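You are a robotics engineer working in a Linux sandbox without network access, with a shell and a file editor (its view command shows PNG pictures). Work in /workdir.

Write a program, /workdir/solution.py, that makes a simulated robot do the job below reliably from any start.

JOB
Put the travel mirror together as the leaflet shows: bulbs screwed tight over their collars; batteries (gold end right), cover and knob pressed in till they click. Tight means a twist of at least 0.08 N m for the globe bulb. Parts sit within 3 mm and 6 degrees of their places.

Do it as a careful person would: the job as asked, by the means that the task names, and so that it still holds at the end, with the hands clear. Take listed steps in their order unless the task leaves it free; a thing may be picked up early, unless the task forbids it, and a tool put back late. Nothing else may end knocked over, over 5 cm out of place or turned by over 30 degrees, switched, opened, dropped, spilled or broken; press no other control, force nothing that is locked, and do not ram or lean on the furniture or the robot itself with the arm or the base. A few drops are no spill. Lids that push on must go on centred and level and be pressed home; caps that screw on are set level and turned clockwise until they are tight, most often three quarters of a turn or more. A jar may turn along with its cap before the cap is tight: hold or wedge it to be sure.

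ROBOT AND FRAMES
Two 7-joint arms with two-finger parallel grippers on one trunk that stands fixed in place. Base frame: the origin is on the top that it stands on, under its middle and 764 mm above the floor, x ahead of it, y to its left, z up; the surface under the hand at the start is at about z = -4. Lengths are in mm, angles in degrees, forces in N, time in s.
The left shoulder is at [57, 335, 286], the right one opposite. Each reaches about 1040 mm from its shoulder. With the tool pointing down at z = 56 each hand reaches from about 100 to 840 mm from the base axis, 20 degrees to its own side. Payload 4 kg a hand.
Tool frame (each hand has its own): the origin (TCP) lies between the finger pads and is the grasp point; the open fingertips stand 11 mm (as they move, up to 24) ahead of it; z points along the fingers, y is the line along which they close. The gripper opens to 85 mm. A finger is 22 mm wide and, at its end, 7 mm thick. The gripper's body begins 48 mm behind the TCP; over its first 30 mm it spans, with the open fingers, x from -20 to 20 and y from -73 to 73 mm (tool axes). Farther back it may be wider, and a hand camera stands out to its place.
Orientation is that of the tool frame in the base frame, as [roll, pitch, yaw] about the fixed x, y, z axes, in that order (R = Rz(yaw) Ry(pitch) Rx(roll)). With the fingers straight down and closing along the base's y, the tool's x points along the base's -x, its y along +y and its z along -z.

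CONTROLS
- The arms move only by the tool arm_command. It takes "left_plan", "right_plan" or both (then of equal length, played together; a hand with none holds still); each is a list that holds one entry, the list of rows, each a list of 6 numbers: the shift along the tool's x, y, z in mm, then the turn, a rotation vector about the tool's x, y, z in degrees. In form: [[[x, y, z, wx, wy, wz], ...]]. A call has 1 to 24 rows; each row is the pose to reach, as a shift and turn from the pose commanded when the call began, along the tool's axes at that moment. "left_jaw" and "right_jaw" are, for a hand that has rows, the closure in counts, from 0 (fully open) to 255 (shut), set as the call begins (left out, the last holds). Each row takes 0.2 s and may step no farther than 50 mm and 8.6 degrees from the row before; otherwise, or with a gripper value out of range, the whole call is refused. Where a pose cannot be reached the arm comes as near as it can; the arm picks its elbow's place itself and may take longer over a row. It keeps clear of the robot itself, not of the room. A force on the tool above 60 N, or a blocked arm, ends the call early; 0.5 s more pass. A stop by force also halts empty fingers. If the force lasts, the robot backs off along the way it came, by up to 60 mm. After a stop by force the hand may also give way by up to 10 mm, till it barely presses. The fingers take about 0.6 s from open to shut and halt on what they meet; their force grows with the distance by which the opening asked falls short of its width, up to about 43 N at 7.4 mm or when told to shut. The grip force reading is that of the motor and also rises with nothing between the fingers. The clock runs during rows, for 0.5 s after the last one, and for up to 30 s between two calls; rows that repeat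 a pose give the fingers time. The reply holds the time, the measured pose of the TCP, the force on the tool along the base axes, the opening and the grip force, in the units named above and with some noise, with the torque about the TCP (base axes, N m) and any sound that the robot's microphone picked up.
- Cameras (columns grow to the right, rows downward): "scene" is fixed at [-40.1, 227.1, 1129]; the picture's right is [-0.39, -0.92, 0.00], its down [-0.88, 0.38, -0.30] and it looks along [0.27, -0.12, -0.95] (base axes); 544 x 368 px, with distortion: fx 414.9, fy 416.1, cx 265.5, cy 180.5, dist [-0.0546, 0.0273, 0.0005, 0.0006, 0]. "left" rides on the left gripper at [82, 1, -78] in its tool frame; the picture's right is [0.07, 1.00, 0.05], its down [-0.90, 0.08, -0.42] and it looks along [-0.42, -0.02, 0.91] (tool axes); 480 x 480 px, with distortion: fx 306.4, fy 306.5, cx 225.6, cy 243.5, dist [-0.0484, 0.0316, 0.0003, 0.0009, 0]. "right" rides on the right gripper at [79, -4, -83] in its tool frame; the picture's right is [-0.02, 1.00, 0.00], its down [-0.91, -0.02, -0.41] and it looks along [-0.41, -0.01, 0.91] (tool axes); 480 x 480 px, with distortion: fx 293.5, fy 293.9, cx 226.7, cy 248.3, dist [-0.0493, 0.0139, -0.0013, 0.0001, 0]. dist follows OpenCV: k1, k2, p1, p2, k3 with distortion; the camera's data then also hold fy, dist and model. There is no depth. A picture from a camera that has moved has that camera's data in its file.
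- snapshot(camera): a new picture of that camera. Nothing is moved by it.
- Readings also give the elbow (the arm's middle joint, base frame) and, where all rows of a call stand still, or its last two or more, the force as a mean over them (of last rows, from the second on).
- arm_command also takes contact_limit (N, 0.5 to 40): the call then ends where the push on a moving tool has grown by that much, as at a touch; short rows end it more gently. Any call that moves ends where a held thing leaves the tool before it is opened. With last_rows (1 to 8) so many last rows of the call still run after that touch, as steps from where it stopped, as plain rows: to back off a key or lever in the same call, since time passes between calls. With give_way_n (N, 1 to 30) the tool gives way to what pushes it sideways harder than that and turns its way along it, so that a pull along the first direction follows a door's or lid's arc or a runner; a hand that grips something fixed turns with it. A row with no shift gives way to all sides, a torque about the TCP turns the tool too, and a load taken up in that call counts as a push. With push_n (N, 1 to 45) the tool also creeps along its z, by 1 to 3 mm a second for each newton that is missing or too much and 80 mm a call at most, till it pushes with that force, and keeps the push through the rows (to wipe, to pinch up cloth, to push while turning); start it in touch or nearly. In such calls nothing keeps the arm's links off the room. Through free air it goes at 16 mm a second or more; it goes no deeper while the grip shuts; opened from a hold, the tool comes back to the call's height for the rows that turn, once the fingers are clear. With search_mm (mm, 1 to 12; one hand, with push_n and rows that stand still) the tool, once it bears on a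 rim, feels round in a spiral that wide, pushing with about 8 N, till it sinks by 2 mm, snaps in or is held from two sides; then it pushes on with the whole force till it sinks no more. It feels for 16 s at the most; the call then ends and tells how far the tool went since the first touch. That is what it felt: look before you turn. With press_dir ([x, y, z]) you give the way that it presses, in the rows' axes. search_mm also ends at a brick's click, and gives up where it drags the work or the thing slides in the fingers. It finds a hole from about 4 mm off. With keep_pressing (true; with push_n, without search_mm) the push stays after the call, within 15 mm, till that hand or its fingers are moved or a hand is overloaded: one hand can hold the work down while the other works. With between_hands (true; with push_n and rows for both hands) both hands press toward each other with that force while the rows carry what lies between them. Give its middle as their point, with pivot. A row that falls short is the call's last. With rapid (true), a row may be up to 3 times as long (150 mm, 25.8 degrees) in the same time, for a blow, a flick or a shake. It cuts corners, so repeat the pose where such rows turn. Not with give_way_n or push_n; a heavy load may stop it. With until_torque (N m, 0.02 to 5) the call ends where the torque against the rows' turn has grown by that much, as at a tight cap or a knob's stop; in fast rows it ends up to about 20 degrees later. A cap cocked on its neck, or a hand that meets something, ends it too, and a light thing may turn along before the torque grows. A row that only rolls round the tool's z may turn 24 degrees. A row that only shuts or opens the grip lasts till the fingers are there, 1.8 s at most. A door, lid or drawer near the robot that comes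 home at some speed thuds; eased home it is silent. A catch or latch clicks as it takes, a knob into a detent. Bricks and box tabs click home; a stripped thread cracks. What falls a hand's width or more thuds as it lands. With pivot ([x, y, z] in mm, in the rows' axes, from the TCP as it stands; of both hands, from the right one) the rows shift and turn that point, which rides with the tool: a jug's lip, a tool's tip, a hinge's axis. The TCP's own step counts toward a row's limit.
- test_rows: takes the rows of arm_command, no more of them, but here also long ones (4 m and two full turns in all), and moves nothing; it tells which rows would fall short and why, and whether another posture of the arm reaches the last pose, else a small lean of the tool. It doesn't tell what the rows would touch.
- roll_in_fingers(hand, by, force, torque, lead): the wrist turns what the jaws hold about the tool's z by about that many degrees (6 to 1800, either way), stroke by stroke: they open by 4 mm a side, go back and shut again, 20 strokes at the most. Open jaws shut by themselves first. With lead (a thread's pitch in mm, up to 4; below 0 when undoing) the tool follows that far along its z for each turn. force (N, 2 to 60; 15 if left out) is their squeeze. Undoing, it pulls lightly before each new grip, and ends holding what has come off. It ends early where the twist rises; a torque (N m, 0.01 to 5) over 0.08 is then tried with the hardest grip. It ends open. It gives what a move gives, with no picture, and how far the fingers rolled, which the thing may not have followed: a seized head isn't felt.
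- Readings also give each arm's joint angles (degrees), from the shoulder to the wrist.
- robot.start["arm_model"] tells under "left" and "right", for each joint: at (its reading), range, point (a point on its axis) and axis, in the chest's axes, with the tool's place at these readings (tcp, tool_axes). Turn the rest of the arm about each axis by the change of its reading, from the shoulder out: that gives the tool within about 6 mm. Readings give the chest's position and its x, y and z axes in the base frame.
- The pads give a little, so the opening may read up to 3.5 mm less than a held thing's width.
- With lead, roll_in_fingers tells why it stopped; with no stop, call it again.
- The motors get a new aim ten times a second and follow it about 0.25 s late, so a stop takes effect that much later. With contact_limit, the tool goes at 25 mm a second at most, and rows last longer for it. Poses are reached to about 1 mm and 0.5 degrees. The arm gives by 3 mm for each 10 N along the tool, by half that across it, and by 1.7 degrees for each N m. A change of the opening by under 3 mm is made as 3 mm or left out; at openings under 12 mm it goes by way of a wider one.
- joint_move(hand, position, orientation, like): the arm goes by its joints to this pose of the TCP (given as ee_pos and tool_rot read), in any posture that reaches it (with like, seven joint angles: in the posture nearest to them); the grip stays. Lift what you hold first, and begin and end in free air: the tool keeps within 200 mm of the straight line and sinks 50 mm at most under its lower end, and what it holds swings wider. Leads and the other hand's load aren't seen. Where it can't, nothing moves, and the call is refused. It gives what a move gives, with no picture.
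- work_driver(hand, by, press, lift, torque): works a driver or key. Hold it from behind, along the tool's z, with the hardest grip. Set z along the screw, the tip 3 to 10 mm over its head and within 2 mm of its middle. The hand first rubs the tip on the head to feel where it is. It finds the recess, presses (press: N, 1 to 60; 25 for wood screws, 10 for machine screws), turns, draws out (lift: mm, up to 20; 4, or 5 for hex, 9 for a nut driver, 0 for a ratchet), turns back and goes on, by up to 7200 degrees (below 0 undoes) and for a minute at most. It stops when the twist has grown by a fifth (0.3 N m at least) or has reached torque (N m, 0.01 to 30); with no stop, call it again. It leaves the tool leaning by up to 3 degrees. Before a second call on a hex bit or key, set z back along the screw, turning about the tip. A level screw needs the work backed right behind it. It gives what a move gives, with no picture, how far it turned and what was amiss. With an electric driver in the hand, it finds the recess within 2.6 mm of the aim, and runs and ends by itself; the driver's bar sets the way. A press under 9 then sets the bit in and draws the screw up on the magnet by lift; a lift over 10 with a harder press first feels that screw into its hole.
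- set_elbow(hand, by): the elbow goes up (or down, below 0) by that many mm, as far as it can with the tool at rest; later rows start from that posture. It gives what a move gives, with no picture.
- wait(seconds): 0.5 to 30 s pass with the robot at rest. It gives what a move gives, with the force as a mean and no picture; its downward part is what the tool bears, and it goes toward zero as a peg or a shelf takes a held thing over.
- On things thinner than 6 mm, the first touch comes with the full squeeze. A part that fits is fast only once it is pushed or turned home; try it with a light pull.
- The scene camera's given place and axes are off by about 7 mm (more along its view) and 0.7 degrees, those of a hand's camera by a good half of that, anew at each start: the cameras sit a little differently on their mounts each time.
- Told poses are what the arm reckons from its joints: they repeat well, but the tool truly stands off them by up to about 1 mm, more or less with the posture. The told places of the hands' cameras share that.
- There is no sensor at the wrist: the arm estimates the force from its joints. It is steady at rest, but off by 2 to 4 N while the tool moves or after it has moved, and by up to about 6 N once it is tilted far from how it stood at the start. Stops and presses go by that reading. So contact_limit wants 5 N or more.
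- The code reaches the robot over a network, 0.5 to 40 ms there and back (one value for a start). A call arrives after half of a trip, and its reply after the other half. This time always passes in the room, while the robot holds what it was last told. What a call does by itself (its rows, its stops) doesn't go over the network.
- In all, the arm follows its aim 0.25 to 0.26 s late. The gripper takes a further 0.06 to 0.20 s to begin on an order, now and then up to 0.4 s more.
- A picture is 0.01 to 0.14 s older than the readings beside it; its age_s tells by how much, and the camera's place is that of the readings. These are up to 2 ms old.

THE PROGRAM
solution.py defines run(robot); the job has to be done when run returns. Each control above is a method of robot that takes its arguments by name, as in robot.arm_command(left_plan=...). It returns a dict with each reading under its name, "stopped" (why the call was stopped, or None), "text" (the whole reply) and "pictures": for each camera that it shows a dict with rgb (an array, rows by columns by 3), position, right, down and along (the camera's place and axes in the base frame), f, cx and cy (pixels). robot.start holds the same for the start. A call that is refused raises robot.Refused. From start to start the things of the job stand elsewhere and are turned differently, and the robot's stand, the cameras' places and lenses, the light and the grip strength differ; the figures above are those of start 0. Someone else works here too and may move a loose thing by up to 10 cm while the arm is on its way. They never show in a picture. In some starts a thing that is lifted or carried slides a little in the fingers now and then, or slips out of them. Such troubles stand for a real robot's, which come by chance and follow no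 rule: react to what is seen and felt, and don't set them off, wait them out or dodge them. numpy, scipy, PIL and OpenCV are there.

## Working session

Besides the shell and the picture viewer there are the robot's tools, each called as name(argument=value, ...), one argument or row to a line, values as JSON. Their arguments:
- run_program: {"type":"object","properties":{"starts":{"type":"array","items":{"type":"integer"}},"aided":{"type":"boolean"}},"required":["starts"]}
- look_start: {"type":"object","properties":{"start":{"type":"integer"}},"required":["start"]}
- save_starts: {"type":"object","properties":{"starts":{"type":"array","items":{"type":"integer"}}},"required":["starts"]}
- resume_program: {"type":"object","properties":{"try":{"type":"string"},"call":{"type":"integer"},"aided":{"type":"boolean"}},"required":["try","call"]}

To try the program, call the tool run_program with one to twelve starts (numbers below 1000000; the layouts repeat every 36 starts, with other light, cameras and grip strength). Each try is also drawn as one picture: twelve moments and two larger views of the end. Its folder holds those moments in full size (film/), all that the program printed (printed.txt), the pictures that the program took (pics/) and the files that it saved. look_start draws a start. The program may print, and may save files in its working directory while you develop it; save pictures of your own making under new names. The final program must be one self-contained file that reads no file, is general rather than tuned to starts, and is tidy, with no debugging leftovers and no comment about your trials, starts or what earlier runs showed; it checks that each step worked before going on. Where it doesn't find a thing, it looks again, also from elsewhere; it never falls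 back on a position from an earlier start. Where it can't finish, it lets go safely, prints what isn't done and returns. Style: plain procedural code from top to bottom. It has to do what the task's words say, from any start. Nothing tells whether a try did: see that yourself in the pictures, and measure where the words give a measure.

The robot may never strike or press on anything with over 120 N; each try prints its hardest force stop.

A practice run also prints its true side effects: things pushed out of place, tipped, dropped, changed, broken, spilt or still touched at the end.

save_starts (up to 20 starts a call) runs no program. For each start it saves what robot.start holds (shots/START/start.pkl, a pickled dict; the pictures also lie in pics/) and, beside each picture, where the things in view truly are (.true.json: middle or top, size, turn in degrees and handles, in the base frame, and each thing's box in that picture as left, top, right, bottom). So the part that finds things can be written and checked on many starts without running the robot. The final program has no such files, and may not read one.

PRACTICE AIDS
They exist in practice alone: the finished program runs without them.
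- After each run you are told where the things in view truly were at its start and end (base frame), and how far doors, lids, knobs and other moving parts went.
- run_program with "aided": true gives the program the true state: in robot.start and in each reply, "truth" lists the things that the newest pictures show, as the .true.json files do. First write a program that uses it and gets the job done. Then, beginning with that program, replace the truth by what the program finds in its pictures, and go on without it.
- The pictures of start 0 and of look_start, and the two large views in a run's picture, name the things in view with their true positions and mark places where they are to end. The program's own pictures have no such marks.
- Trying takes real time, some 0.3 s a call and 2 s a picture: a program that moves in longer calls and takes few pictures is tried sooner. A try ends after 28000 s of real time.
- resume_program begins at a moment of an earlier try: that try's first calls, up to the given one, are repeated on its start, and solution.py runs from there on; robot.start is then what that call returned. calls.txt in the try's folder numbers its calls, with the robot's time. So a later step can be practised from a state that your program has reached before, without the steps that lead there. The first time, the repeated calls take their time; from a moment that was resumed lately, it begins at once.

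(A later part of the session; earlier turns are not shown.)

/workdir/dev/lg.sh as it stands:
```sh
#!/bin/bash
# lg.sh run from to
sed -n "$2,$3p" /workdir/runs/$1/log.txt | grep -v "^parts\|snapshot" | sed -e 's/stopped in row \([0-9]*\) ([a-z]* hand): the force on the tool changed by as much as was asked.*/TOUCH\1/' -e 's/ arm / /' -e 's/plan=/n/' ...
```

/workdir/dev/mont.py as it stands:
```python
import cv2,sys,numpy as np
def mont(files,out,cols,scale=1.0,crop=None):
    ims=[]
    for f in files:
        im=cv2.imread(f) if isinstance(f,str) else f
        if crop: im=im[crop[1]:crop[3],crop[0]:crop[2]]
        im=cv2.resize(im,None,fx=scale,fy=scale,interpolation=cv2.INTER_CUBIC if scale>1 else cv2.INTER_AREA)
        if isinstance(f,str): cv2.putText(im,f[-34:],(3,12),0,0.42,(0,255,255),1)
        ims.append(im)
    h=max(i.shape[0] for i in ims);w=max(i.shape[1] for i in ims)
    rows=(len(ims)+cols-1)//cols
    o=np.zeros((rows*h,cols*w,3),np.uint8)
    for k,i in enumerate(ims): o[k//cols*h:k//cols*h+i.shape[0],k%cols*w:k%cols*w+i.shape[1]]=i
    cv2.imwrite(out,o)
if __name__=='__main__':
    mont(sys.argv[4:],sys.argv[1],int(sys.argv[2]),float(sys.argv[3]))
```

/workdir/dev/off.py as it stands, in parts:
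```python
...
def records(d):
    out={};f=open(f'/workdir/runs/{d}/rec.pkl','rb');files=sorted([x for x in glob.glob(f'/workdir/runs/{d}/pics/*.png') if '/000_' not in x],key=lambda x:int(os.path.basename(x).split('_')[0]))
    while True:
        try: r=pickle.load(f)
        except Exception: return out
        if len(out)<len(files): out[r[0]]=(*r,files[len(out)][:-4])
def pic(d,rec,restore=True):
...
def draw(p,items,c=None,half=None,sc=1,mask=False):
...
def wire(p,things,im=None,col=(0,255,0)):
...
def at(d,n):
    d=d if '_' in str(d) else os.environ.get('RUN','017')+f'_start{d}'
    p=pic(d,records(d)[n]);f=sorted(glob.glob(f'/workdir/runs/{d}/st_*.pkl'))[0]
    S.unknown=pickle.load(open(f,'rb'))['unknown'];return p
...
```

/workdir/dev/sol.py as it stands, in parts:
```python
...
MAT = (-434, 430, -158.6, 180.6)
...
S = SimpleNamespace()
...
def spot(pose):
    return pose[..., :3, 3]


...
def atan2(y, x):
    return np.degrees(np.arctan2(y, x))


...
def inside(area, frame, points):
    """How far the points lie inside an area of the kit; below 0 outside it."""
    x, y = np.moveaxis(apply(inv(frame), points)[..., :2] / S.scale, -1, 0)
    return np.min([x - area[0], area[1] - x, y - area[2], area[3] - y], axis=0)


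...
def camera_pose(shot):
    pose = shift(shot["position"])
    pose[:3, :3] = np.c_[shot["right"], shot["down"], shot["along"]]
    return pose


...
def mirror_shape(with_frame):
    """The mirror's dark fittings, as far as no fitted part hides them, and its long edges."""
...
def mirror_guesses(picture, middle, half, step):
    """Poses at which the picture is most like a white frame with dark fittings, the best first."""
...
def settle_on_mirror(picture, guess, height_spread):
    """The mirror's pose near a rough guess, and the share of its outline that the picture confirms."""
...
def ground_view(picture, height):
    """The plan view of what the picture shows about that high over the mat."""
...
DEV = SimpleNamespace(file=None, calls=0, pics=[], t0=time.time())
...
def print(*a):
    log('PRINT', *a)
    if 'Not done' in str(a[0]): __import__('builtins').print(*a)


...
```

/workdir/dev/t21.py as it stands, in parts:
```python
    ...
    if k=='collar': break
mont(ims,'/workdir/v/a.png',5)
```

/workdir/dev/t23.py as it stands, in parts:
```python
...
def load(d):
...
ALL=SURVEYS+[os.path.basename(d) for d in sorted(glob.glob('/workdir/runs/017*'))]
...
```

View /workdir/runs/018_start7/film.png

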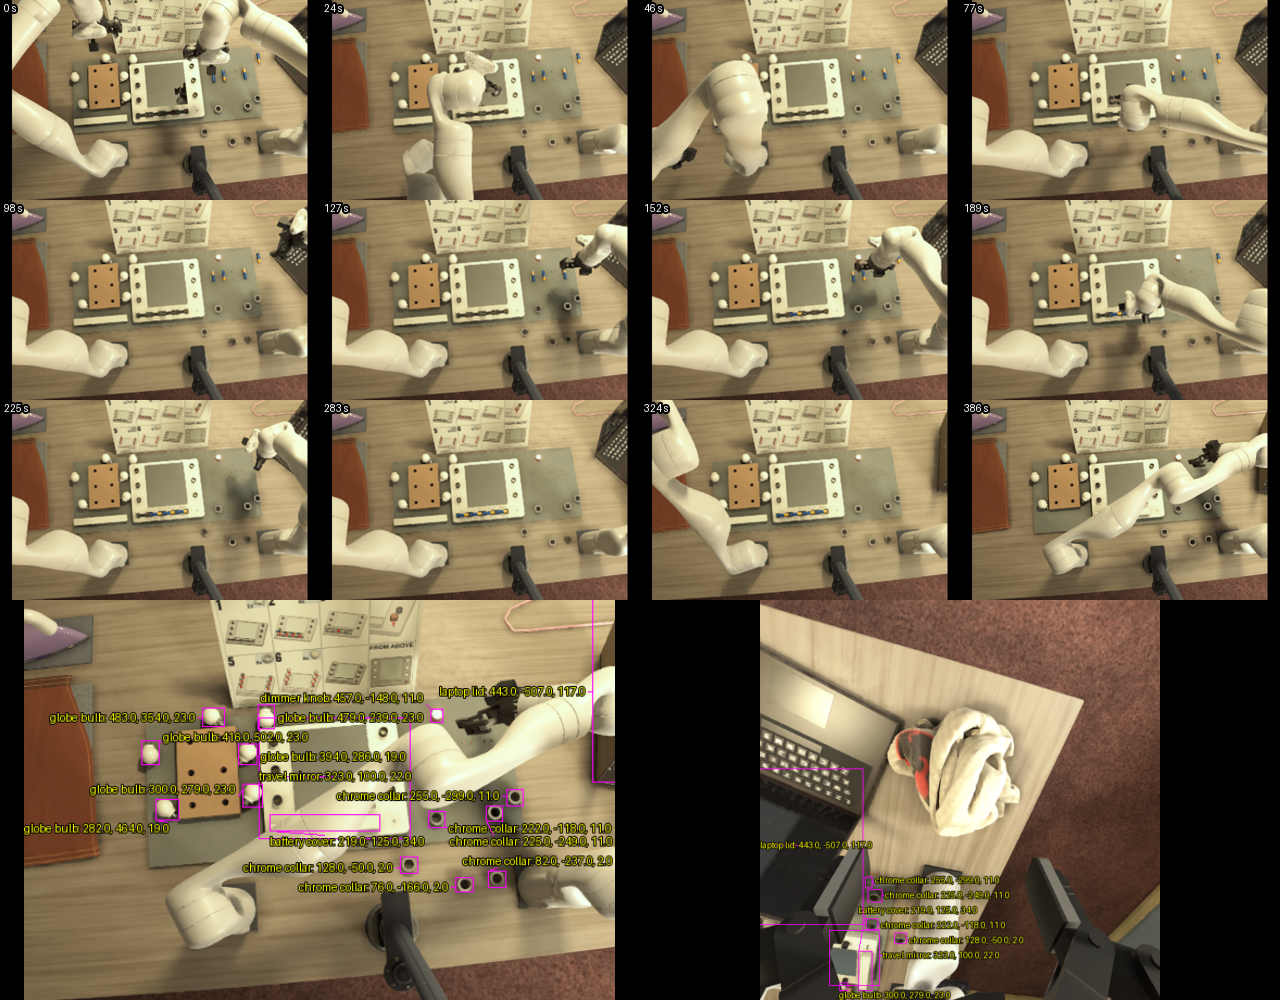

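```bash
cd /workdir; export OMP_NUM_THREADS=1; dev/lg.sh 018_start7 40 62 200;  dev/lg.sh 018_start7 148 192 170; ls runs/018_start7/pics | head -40 | tr '\n' ' '; cat > dev/t42.py <<'EOF'
from off import *
d='018_start7';R=records(d);print(list(R))
ims=[]
for n in [min(R)]+[n for n in R if 56<n<76]:
    p=at(d,n)
    if n==min(R):
        st=pickle.load(open(sorted(glob.glob(f'/workdir/runs/{d}/st_*.pkl'))[0],'rb'));S.eye=st['eye']
    im=wire(p,S.unknown[2:]) if n==min(R) else p.raw[...,::-1].copy()
    o=np.zeros((480,544,3),np.uint8);o[:im.shape[0],:im.shape[1]]=im;cv2.putText(o,str(n),(5,15),0,.5,(0,255,255));ims.append(o)
ims+=[0*o]*(-len(ims)%3)
cv2.imwrite('/workdir/v/a.png',np.vstack([np.hstack(ims[i:i+3]) for i in range(0,len(ims),3)]))
EOF
cd dev; python3 t42.py
```

```text
#50 t84 r n24,jaw=0 p [369.6, -3.0, 185.4] F [-2 -1 0] Tz -0.13 op 85.2/0 j [ 44 28 29 109 -56 64 21]
#51 t85 r n4,jaw=0 p [378.9, -13.9, 182.1] F [-3 -2 1] Tz -0.17 op 85.2/0 j [ 42 31 32 109 -60 69 13]
calibrate right [-0.95 -5.3 -0.75 -0.18 0.26 -0.4 -0.32 -0.4 -0.49 -0.05 0. ] 0.37 [1. 0.99 0.96]
calibrate right 0.00 [-0.38 0.09 -1.18 -0.03 0.08 -0.11 -0. -0. 0.09 0.13 0. ] 0.37 [1. 0.99 0.96 0.49 0.49 0.46]
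mirror [321.42 101. 24.01] -89.01 309.58
#54 t91 r n23,jaw=0 p [153.5, 192.4, 247.9] F [ 0 -2 0] Tz 0.09 op 85.2/0 j [ 71 30 4 80 -23 69 86]
#57 t95 r n14,jaw=0 p [443.0, -74.1, 248.5] F [-2 0 -1] Tz 0.08 op 85.2/0 j [ 39 19 23 99 -30 61 83]
#60 t98 r n10,jaw=0 p [411.5, -315.0, 248.7] F [-3 0 0] Tz -0.04 op 85.2/0 j [ 19 6 37 116 -27 58 87]
#63 t101 r n11,jaw=0 p [228.1, -270.8, 242.0] F [-5 -1 1] Tz 0.10 op 85.2/0 j [ 29 4 23 121 -8 78 110]
#66 t104 r n10,jaw=0 p [157.8, -56.4, 248.8] F [-2 0 1] Tz 0.15 op 85.2/0 j [ 50 4 0 118 -21 64 106]
scene [ 1.67 -5.37 13. ] [-0.11 0.03 -0.04] [0.98]
direction 66.00 145.70 0.92
direction 66.00 105.92 1.01
direction 66.00 117.91 1.02
direction 66.00 123.90 0.99
#117 t171 r n2,jaw=188 p [218.6, 97.7, 52.5] F [ 0 -1 0] Tz 0.19 op 22.1/0 j [ 79 39 14 104 -14 38 34]
#118 t172 r n3 p [219.1, 97.8, 102.8] F [-2 -2 1] Tz 0.02 op 22.1/0 j [ 80 34 16 102 -12 46 32]
follow [ 0.13 0.04 -0.23 0.02 0.26] [0.88]
follow [-0.03 0.01 -0.01 -0. 0.23] [0.94]
in seat battery [-0.05 -0.01 -0.44] [0.76] TRUE err [-0.7 1.2 0.4] tilt 9
===== battery [ 367.51 -113.91 8.48] -> [ 58.7 -106. 7. ]
#121 t176 r n12,jaw=0 p [390.7, -159.6, 126.3] F [-1 -2 -1] Tz -0.03 op 85.2/0 j [ 14 27 2 113 -26 50 122]
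free fit 0.32 0.94 [0.97] flat [0.96]
measured battery [ 369.5 -114.58 9.5 ] 0.00 [0.96] TRUE err [-0.5 0.4 -0.5] tilt 9
plan battery seat right cost 7.94 lean 0.00 w 13.54 [220.27 42.25 31.36]
#124 t180 r n13,jaw=148 p [370.4, -114.0, 73.3] F [-3 -1 -1] Tz 0.15 op 35.5/0 j [ 32 30 -4 117 3 32 143]
#125 t181 r n1 p [369.6, -114.6, 75.0] F [-2 0 -2] Tz 0.10 op 35.5/0 j [ 31 30 -4 118 3 33 143]
last look [-0.14 0.08 -0. ] 0.00 [0.97 0.91] TRUE err [-0.6 0.5 -0.5] tilt 9
#127 t183 r n2,cont=9,jaw=184 p [369.0, -114.6, 29.5] F [-3 -1 1] Tz 0.18 op 23.6/0 j [ 32 36 -4 119 5 25 142]
#128 t184 r n2,jaw=255 p [368.9, -114.7, 29.6] F [-3 -1 2] Tz 0.18 op 13.7/42 j [ 32 36 -4 119 5 25 142]
#129 t186 r n1,cont=12 p [369.5, -114.8, 49.7] F [-2 -2 0] Tz 0.05 op 13.7/43 j [ 31 34 -5 119 5 28 142]
#131 t190 r n16 p [219.8, 42.4, 107.2] F [-2 -2 -2] Tz 0.02 op 13.7/42 j [ 80 29 19 111 -14 42 38]
in hand [-0.46 -0. 20.1 ] moved [-0.8 0.1 -0.29] [-0. -0.95 0. ] 0.98 1
follow [-0.14 0.25 0.17 0.04 0.23] [0.83]
follow [ 0. 0.03 0.05 -0.01 0.25] [0.89]
#133 t191 r n3 p [220.1, 43.0, 77.5] F [-2 -1 -2] Tz 0.11 op 13.2/42 j [ 79 33 18 113 -16 37 41]
#134 t192 r n1,cont=9 p [220.3, 43.5, 58.5] F [-3 0 0] Tz 0.24 op 13.2/42 j [ 78 35 17 114 -17 34 42] TOUCH1
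over place [-0.17 -0.12 7.11]
#135 t194 r n7,cont=18 p [220.4, 43.4, 58.5] F [-2 0 0] Tz 0.08 op 13.2/42 j [ 78 35 16 114 -17 34 41] TOUCH5
over place [-0.07 -0.25 7.11]
#136 t195 r n1 p [220.4, 43.5, 58.5] F [-2 0 0] Tz 0.06 op 13.2/43 j [ 78 35 16 114 -17 34 41]
#137 t196 r n2,jaw=188 p [220.4, 43.5, 58.4] F [-2 0 -1] Tz 0.05 op 22.1/0 j [ 78 35 16 114 -17 34 41]
#138 t197 r n3 p [219.8, 42.9, 108.9] F [-2 0 0] Tz 0.01 op 22.1/0 j [ 80 29 19 111 -14 42 38]
#140 t199 r n4,jaw=255 p [219.9, 42.0, 80.1] F [-1 -1 0] Tz 0.14 op 0.0/33 j [ 79 32 17 113 -15 37 38]
#141 t200 r n1,cont=8 p [220.8, 42.1, 65.7] F [-4 -1 0] Tz 0.14 op 0.0/34 j [ 78 34 16 113 -16 35 39] TOUCH1
#142 t202 r n4 p [220.5, 42.5, 61.9] F [-4 -2 6] Tz 0.22 op 0.0/33 j [ 78 34 16 114 -16 34 39] heard: snap
pressed 3.36 -0.44 snap
#143 t203 r n4 p [219.8, 42.5, 106.5] F [-2 -2 1] Tz 0.02 op 0.0/34 j [ 80 29 18 112 -13 41 36]
follow [-0.18 -0.29 -0.05 -0.01 0.22] [0.84]
follow [ 0.04 0.02 0.02 -0. 0.23] [0.89]
in seat battery [1.41 0.03 0.49] [0.8] TRUE err [-0.7 0.5 0.5] tilt 18
===== battery [ 446.6 -339.13 0.6 ] -> [-114.7 -106. 7. ]
#146 t207 r n15,jaw=0 p [433.9, -335.7, 131.3] F [-2 0 1] Tz 0.04 op 85.2/0 j [ 33 27 46 118 -28 45 26]
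#147 t208 r n1 p [435.8, -334.9, 129.6] F [-3 1 1] Tz 0.11 op 85.2/0 j [ 33 27 46 118 -28 45 26]
000_left.json 000_left.png 000_right.json 000_right.png 000_scene.json 000_scene.png 009_scene.json 009_scene.png 014_left.json 014_left.png 019_left.json 019_left.png 023_left.json 023_left.png 026_left.json 026_left.png 030_left.json 030_left.png 033_left.json 033_left.png 037_left.json 037_left.png 053_right.json 053_right.png 058_right.json 058_right.png 063_right.json 063_right.png 067_right.json 067_right.png 070_right.json 070_right.png 074_right.json 074_right.png 077_right.json 077_right.png 081_right.json 081_right.png 085_right.json 085_right.png [7, 11, 15, 18, 21, 24, 27, 30, 44, 48, 52, 55, 58, 61, 64, 67, 70, 74, 81, 84, 91, 98, 101, 105, 112, 119, 122, 126, 132, 144, 148, 151, 155, 162, 165, 169, 175, 178, 181, 187, 194, 211, 216, 223, 226, 229, 238, 244, 247, 251, 259, 266, 270]
```

View /workdir/v/a.png

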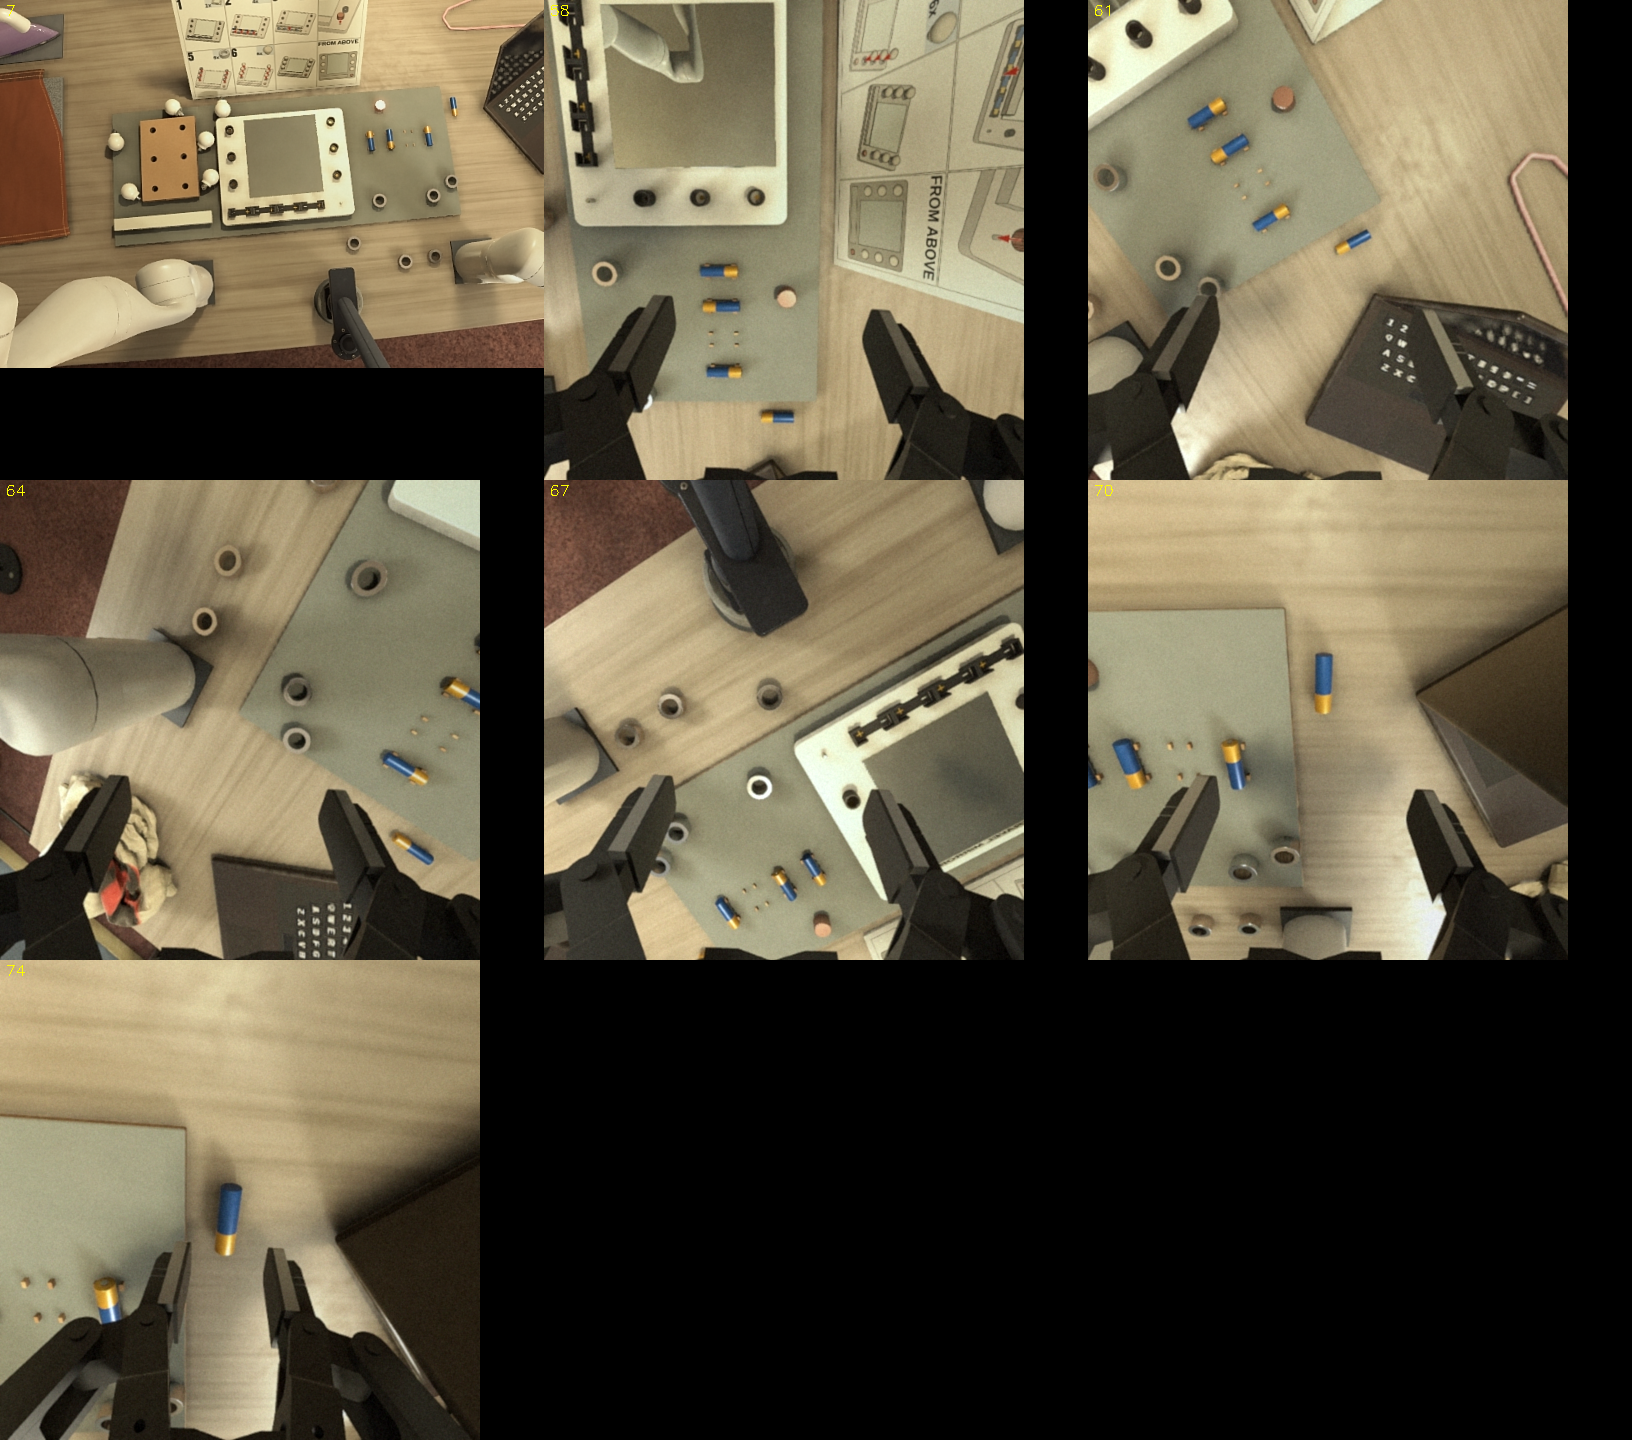

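```bash
cd /workdir; python3 - <<'EOF'
import cv2,numpy as np,glob,json
ims=[]
for s in range(36):
    f=glob.glob(f'shots/{s}/pics/*scene.png')[0]
    im=cv2.resize(cv2.imread(f),(340,230),interpolation=cv2.INTER_AREA);cv2.putText(im,str(s),(150,225),0,.6,(0,255,255),2);ims.append(im)
cv2.imwrite('v/a.png',np.vstack([np.hstack(ims[i:i+6]) for i in range(0,36,6)]))
import collections
c=collections.Counter()
for f in glob.glob('shots/*/pics/*.true.json'):
    T=json.load(open(f));T=T if isinstance(T,list) else T.get('things',T)
    for t in T:
        c[t['name']]+=1
        if 'laptop' in t['name'] and c[t['name']]<4: print(f,t)
print(c)
EOF
```

```text
Counter({'globe bulb': 750, 'chrome collar': 738, 'battery': 399, 'travel mirror': 126, 'battery cover': 3})
```

View /workdir/v/a.png

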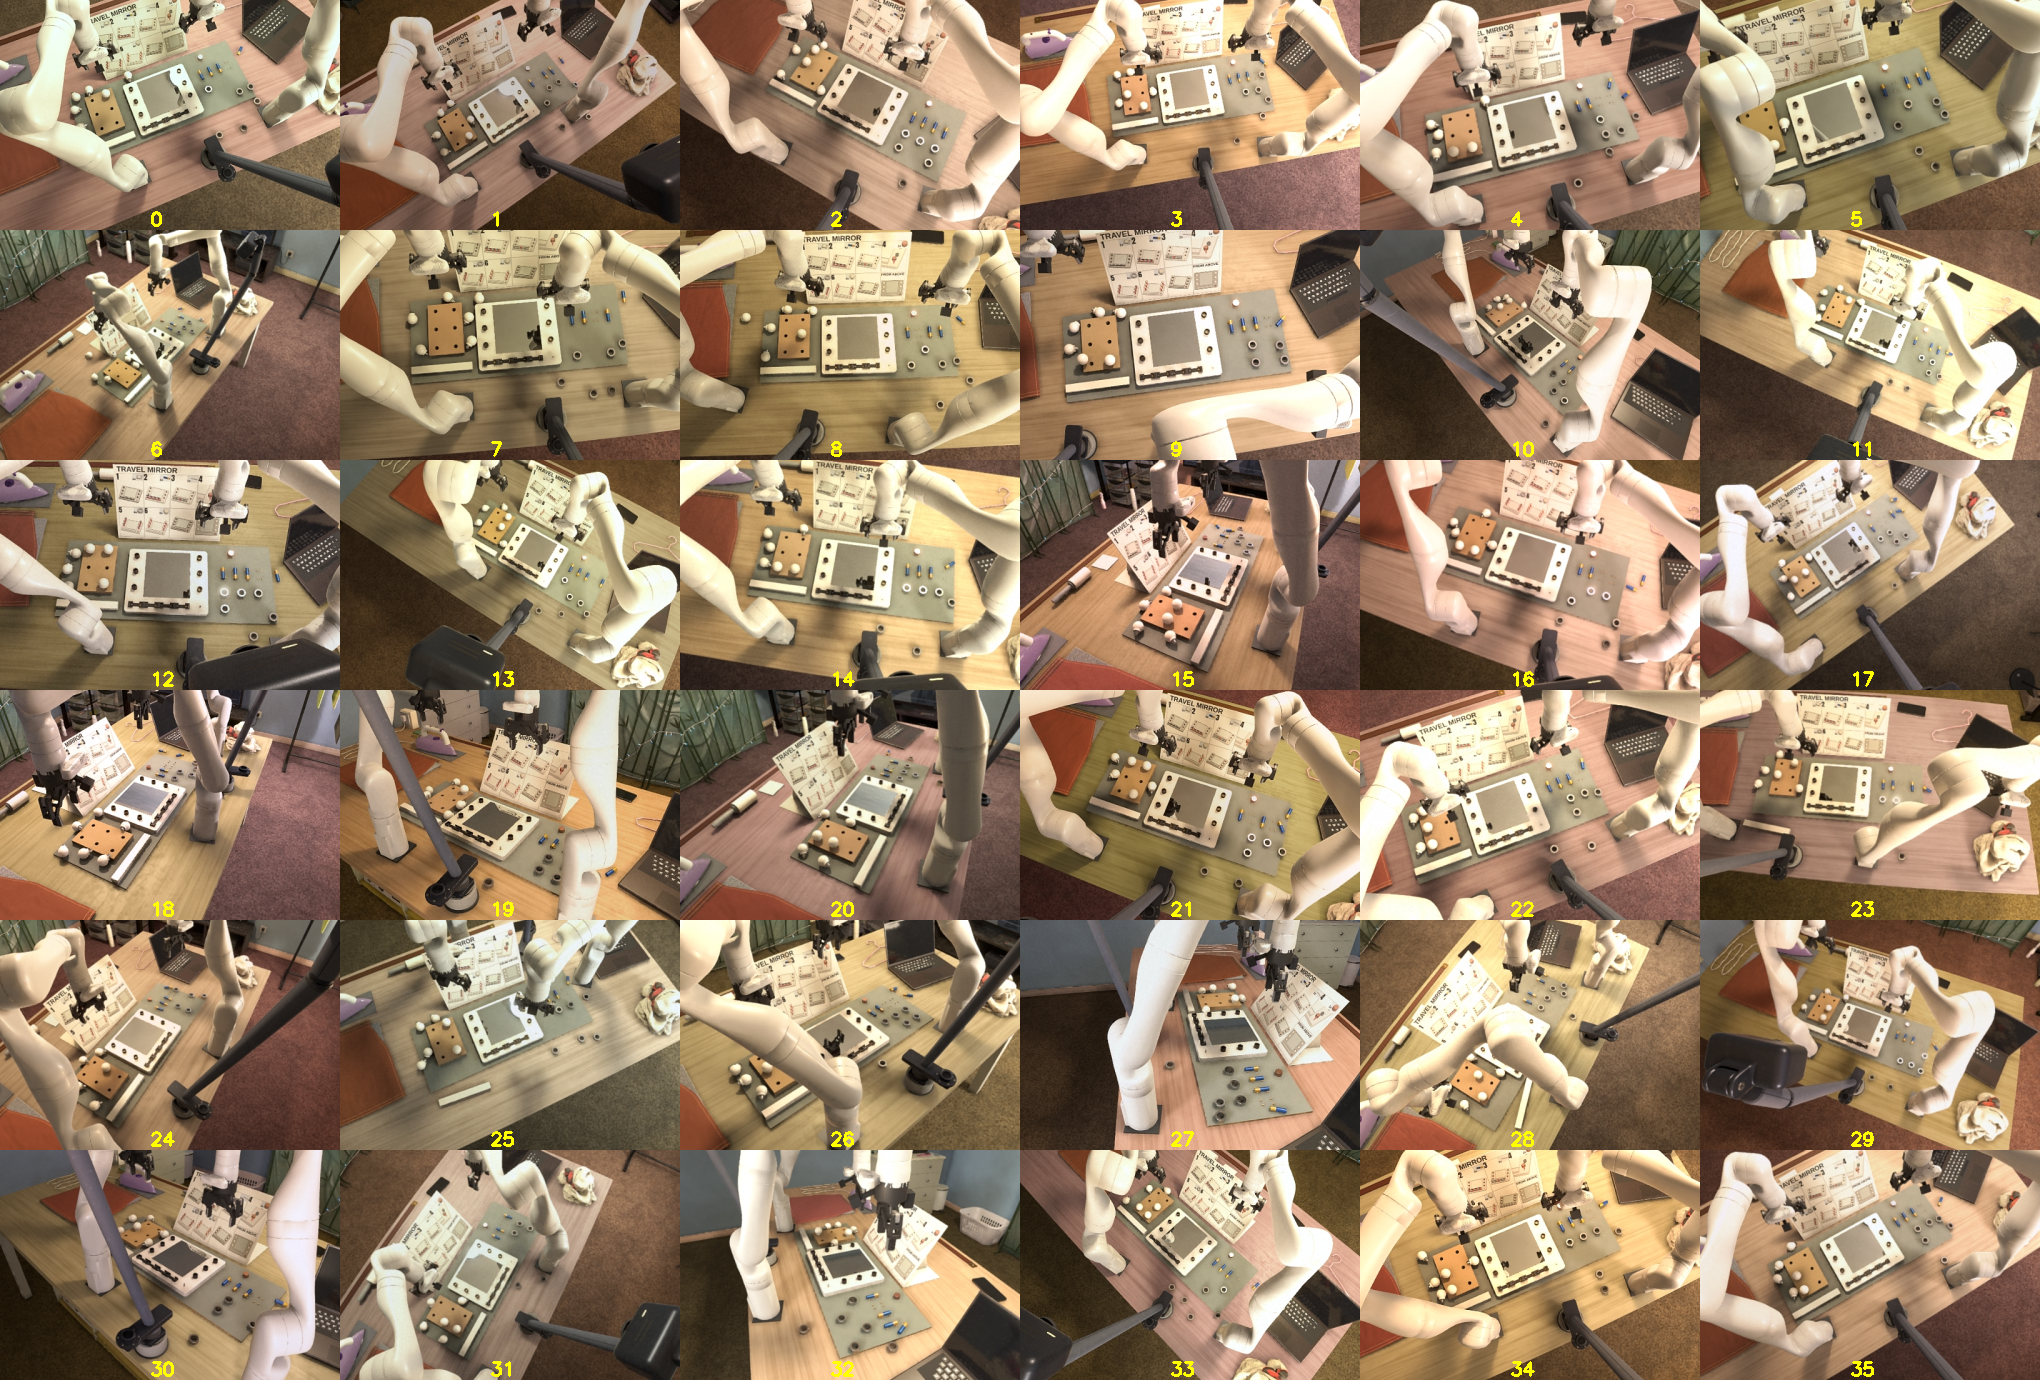

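```bash
cd /workdir/dev; export OMP_NUM_THREADS=1; cat > t43.py <<'EOF'
from t23 import *
def lightmask(p):
    points,colours,seen=ground_view(p,-9)
    table=seen&(abs(inside(MAT,S.kit,points)+45)<35)
    ref=np.median(colours[table],0) if table.sum()>200 else np.median(colours[seen],0)
    r=p.rgb.max(2)/ref.max()
    return r
ims=[]
for d in ALL[3:]+['018_start7','018_start8']:
    R=records(d);f=min(glob.glob(f'/workdir/runs/{d}/st_*.pkl'),key=lambda f:len(f));st=pickle.load(open(f,'rb'));best=[]
    for n,r in R.items():
        if r[1]=='scene' or r[2]['kit'] is None: continue
        j=json.load(open(r[4]+'.json'));c=camera_pose(j);q=inv(c)@st['kit']@[600,60,60,1]
        best.append((np.hypot(q[0],q[1]+.2*q[2])/max(q[2],1),n))
    for _,n in sorted(best)[:2]:
        p=pic(d,R[n]);r=lightmask(p);im=p.raw[...,::-1].copy()
        for th,col in((.45,(0,255,0)),(.6,(0,0,255))):
            cv2.drawContours(im,cv2.findContours(cv2.morphologyEx((r<th).astype(np.uint8),cv2.MORPH_OPEN,np.ones((3,3),np.uint8)),cv2.RETR_LIST,cv2.CHAIN_APPROX_NONE)[0],-1,col,1)
        im=cv2.resize(im,(250,250),interpolation=cv2.INTER_AREA);cv2.putText(im,f'{d[9:]}:{n}',(3,14),0,.45,(255,255,0));ims.append(im)
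ims+=[0*im]*(-len(ims)%8)
cv2.imwrite('/workdir/v/a.png',np.vstack([np.hstack(ims[i:i+8]) for i in range(0,len(ims),8)]))
EOF
python3 t43.py
```

```text
(no output)
```

View /workdir/v/a.png

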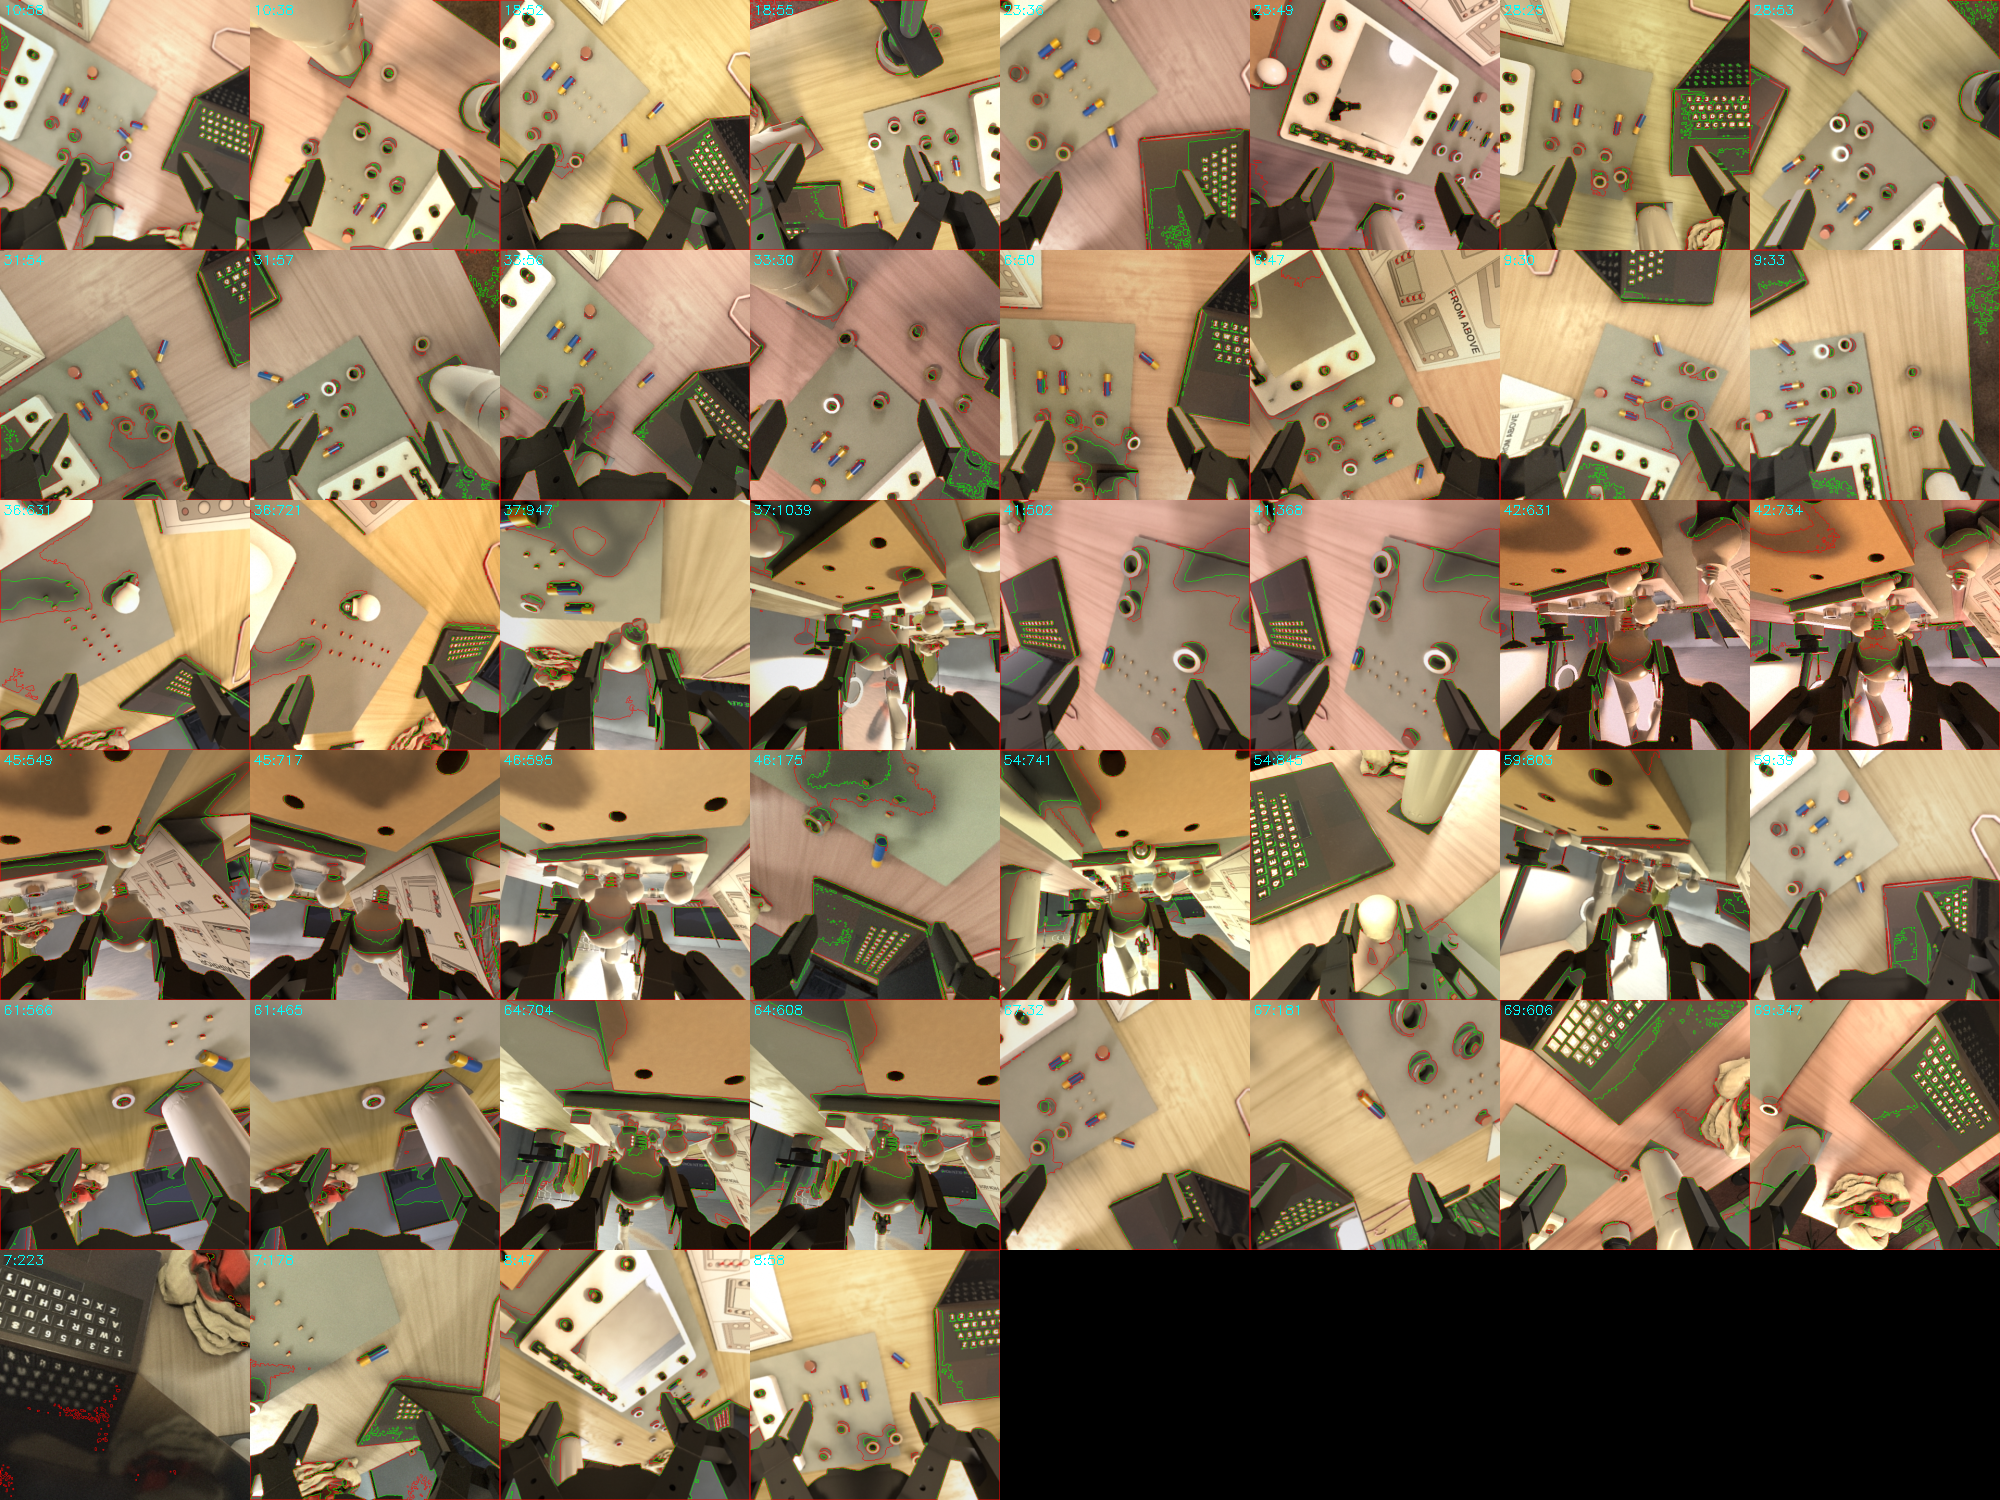

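```bash
cd /workdir/dev; export OMP_NUM_THREADS=1; cat > t44.py <<'EOF'
from off import *
d='018_start42';R=records(d);print(list(R));ims=[];sol.DEV.echo=1
for n in R:
    p=pic(d,R[n])
    if p.camera=='scene':
        G=mirror_guesses(p,np.array([400,0,26.]),700,4);print([(spot(g)[:2].tolist(),round(atan2(g[1,0],g[0,0]))) for g in G[:12]]);items=[(mirror_shape(True),G[0])]
    else:
        g=mirror_guesses(p,spot(S.mirror),300,3)[0];m,sh=settle_on_mirror(p,g,10);print(spot(S.mirror),spot(g),spot(m),atan2(m[1,0],m[0,0]));items=[(mirror_shape(True),m)]
    im=draw(p,items,mask=True);o=np.zeros((480,544,3),np.uint8);o[:im.shape[0],:im.shape[1]]=im;ims.append(o)
cv2.imwrite('/workdir/v/a.png',np.hstack(ims))
EOF
python3 t44.py
```

```text
[7, 11, 14]
[([1084.0, 36.0], -48), ([1088.0, 36.0], -45), ([1080.0, 40.0], -51), ([752.0, 116.0], 84), ([1092.0, 40.0], -42), ([1096.0, 44.0], -39), ([1080.0, 44.0], -54), ([748.0, 116.0], 87), ([1088.0, 4.0], 48), ([752.0, 120.0], 81), ([984.0, -32.0], -93), ([1092.0, 60.0], 42)]
settle [-17.72 -17.61 40.22 -6.19 -0.7 ] [0.25]
[1084.   36.   26.] [787. -30.  26.] [770.22 -48.51  66.22] -3.1923640225997802
settle [-4.65 1.02 13.68 -3.05 1.12] [0.57]
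[752. 116.  26.] [1049.  326.   26.] [1047.98  321.35   39.68] 86.94678327129418
```

View /workdir/v/a.png

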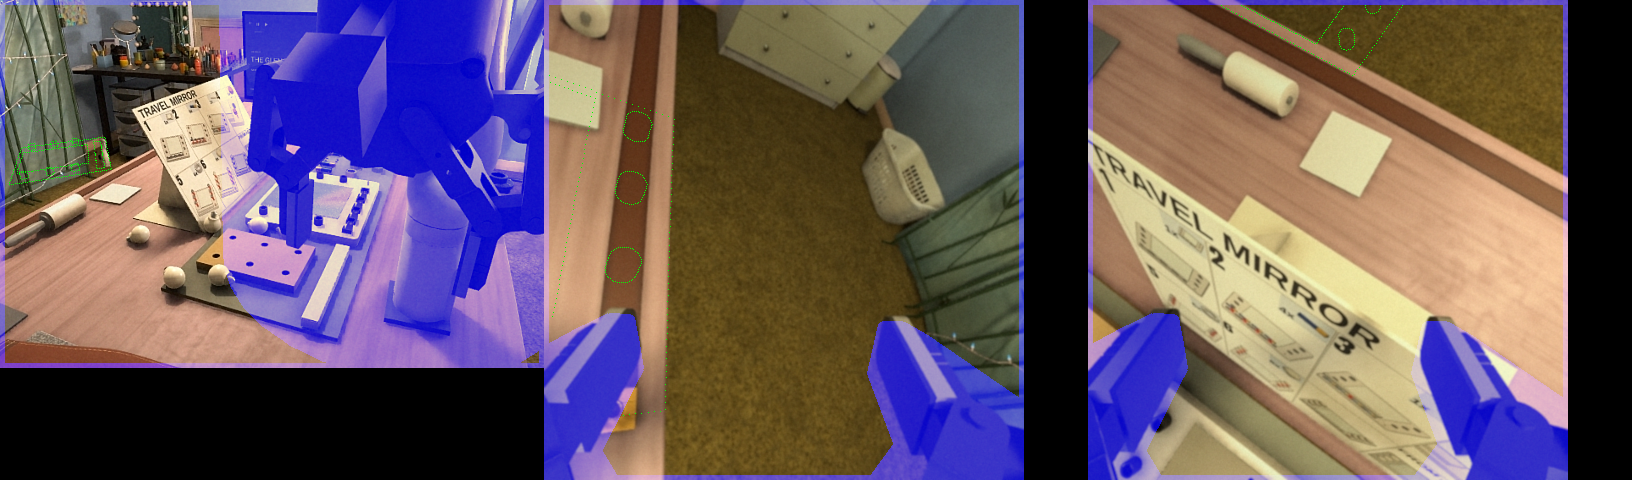

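```bash
cd /workdir; python3 - <<'EOF'
import glob,json,numpy as np,pickle
P=[json.load(open(f))['position'] for f in glob.glob('shots/*/pics/*scene.json')+glob.glob('runs/01[78]*/pics/000_scene.json')]
print(sorted({tuple(np.round(p).astype(int).tolist()) for p in P if p[2]<950},key=lambda p:p[1]))
M=[]
for f in glob.glob('shots/*/pics/*scene.true.json'):
    T=json.load(open(f));T=T if isinstance(T,list) else T.get('things',T)
    M+=[t['centre']+[t['yaw']] for t in T if t['name']=='travel mirror']
print(np.min(M,0),np.max(M,0))
S=[pickle.load(open(f,'rb')) for f in glob.glob('shots/*/start.pkl')]
for h in('left','right'): print(np.min([s[h+'_ee_pos'] for s in S],0),np.max([s[h+'_ee_pos'] for s in S],0))
print(S[0]['arm_model']['left']['range'])
EOF
dev/lg.sh 018_start7 12 30 260
```

```text
[(279, -944, 636), (195, -780, 648), (-330, -534, 460), (-446, -415, 738), (-366, -414, 749), (-125, -311, 907), (-232, 259, 883), (-163, 286, 898), (-207, 596, 825), (183, 792, 706), (158, 837, 723), (127, 923, 473), (60, 1056, 772)]
[ 283. -325.   18. -104.] [439. 210.  27. 129.]
[361.7 -19.9 248.3] [550.9 620.4 357.2]
[ 169.2 -781.2  248.5] [535.8  73.7 354.8]
[[-175.0, 175.0], [-126.0, 126.0], [-175.0, 175.0], [2.0, 145.0], [-175.0, 175.0], [-117.0, 117.0], [-175.0, 175.0]]
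#17 t36 l n17,jaw=0 p [368.4, 217.0, 187.0] F [ 0 0 -2] Tz -0.29 op 85.2/0 j [-171 -30 -144 116 -47 81 108]
#20 t39 l n12,jaw=0 p [357.8, 41.3, 220.5] F [-1 0 2] Tz -0.32 op 85.2/0 j [ -98 -45 -111 84 -29 88 19]
calibrate left [-3.72 -1.79 0.39 0.08 0.21 0.09 -0.64 2.91 -5.97 -0.07 0.02] 0.50 [1. 0.98 0.97]
calibrate left 6.00 [ 0.05 0.42 -1.97 0. 0. -0.03 0.01 -0.16 6.05 0.03 -0.01] 0.50 [1. 0.98 0.97 0.48 0.43 0.47]
mirror [321.82 100.68 24.42] -89.08 308.34
#23 t46 l n24,jaw=0 p [113.8, 511.1, 248.0] F [0 0 1] Tz -0.13 op 85.2/0 j [-144 -18 -38 130 -22 70 55]
#26 t49 l n11,jaw=0 p [383.8, 480.5, 248.7] F [-1 0 1] Tz -0.13 op 85.2/0 j [-134 -9 -88 122 -31 47 63]
#29 t52 l n11,jaw=0 p [423.7, 267.3, 249.1] F [ 0 1 -1] Tz -0.09 op 85.2/0 j [-135 -12 -116 115 -37 60 97]
#31 test left hand would fall short: row 13, 14, 15, 16, 17, 18, 19, 20 (row 13: joint 1 at its end (1 is at the shoulder); short by 21.0 mm and 5.0 degrees; another posture of the reaches the last pose)
#32 test left hand would fall short: row 16, 17, 18, 19, 20 (row 16: joint 1 at its end (1 is at the shoulder); short by 22.0 mm and 5.0 degrees; another posture of the reaches the last pose)
#33 test left hand would fall short: row 10, 11, 12, 13, 14, 15, 16, 17, 18, 19, 20 (row 10: joint 1 at its end (1 is at the shoulder); short by 22.0 mm and 4.0 degrees; another posture of the reaches the last pose)
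#34 test left hand would fall short: row 12, 13, 14, 15, 16, 17, 18 (row 12: joint 1, 7 at its end (1 is at the shoulder); short by 6.0 mm and 21.0 degrees; another posture of the reaches the last pose)
#35 test left hand would fall short: row 13, 14, 15, 16, 17, 18 (row 13: joint 1, 7 at its end (1 is at the shoulder); short by 19.0 mm and 243.0 degrees; another posture of the reaches the last pose)
```

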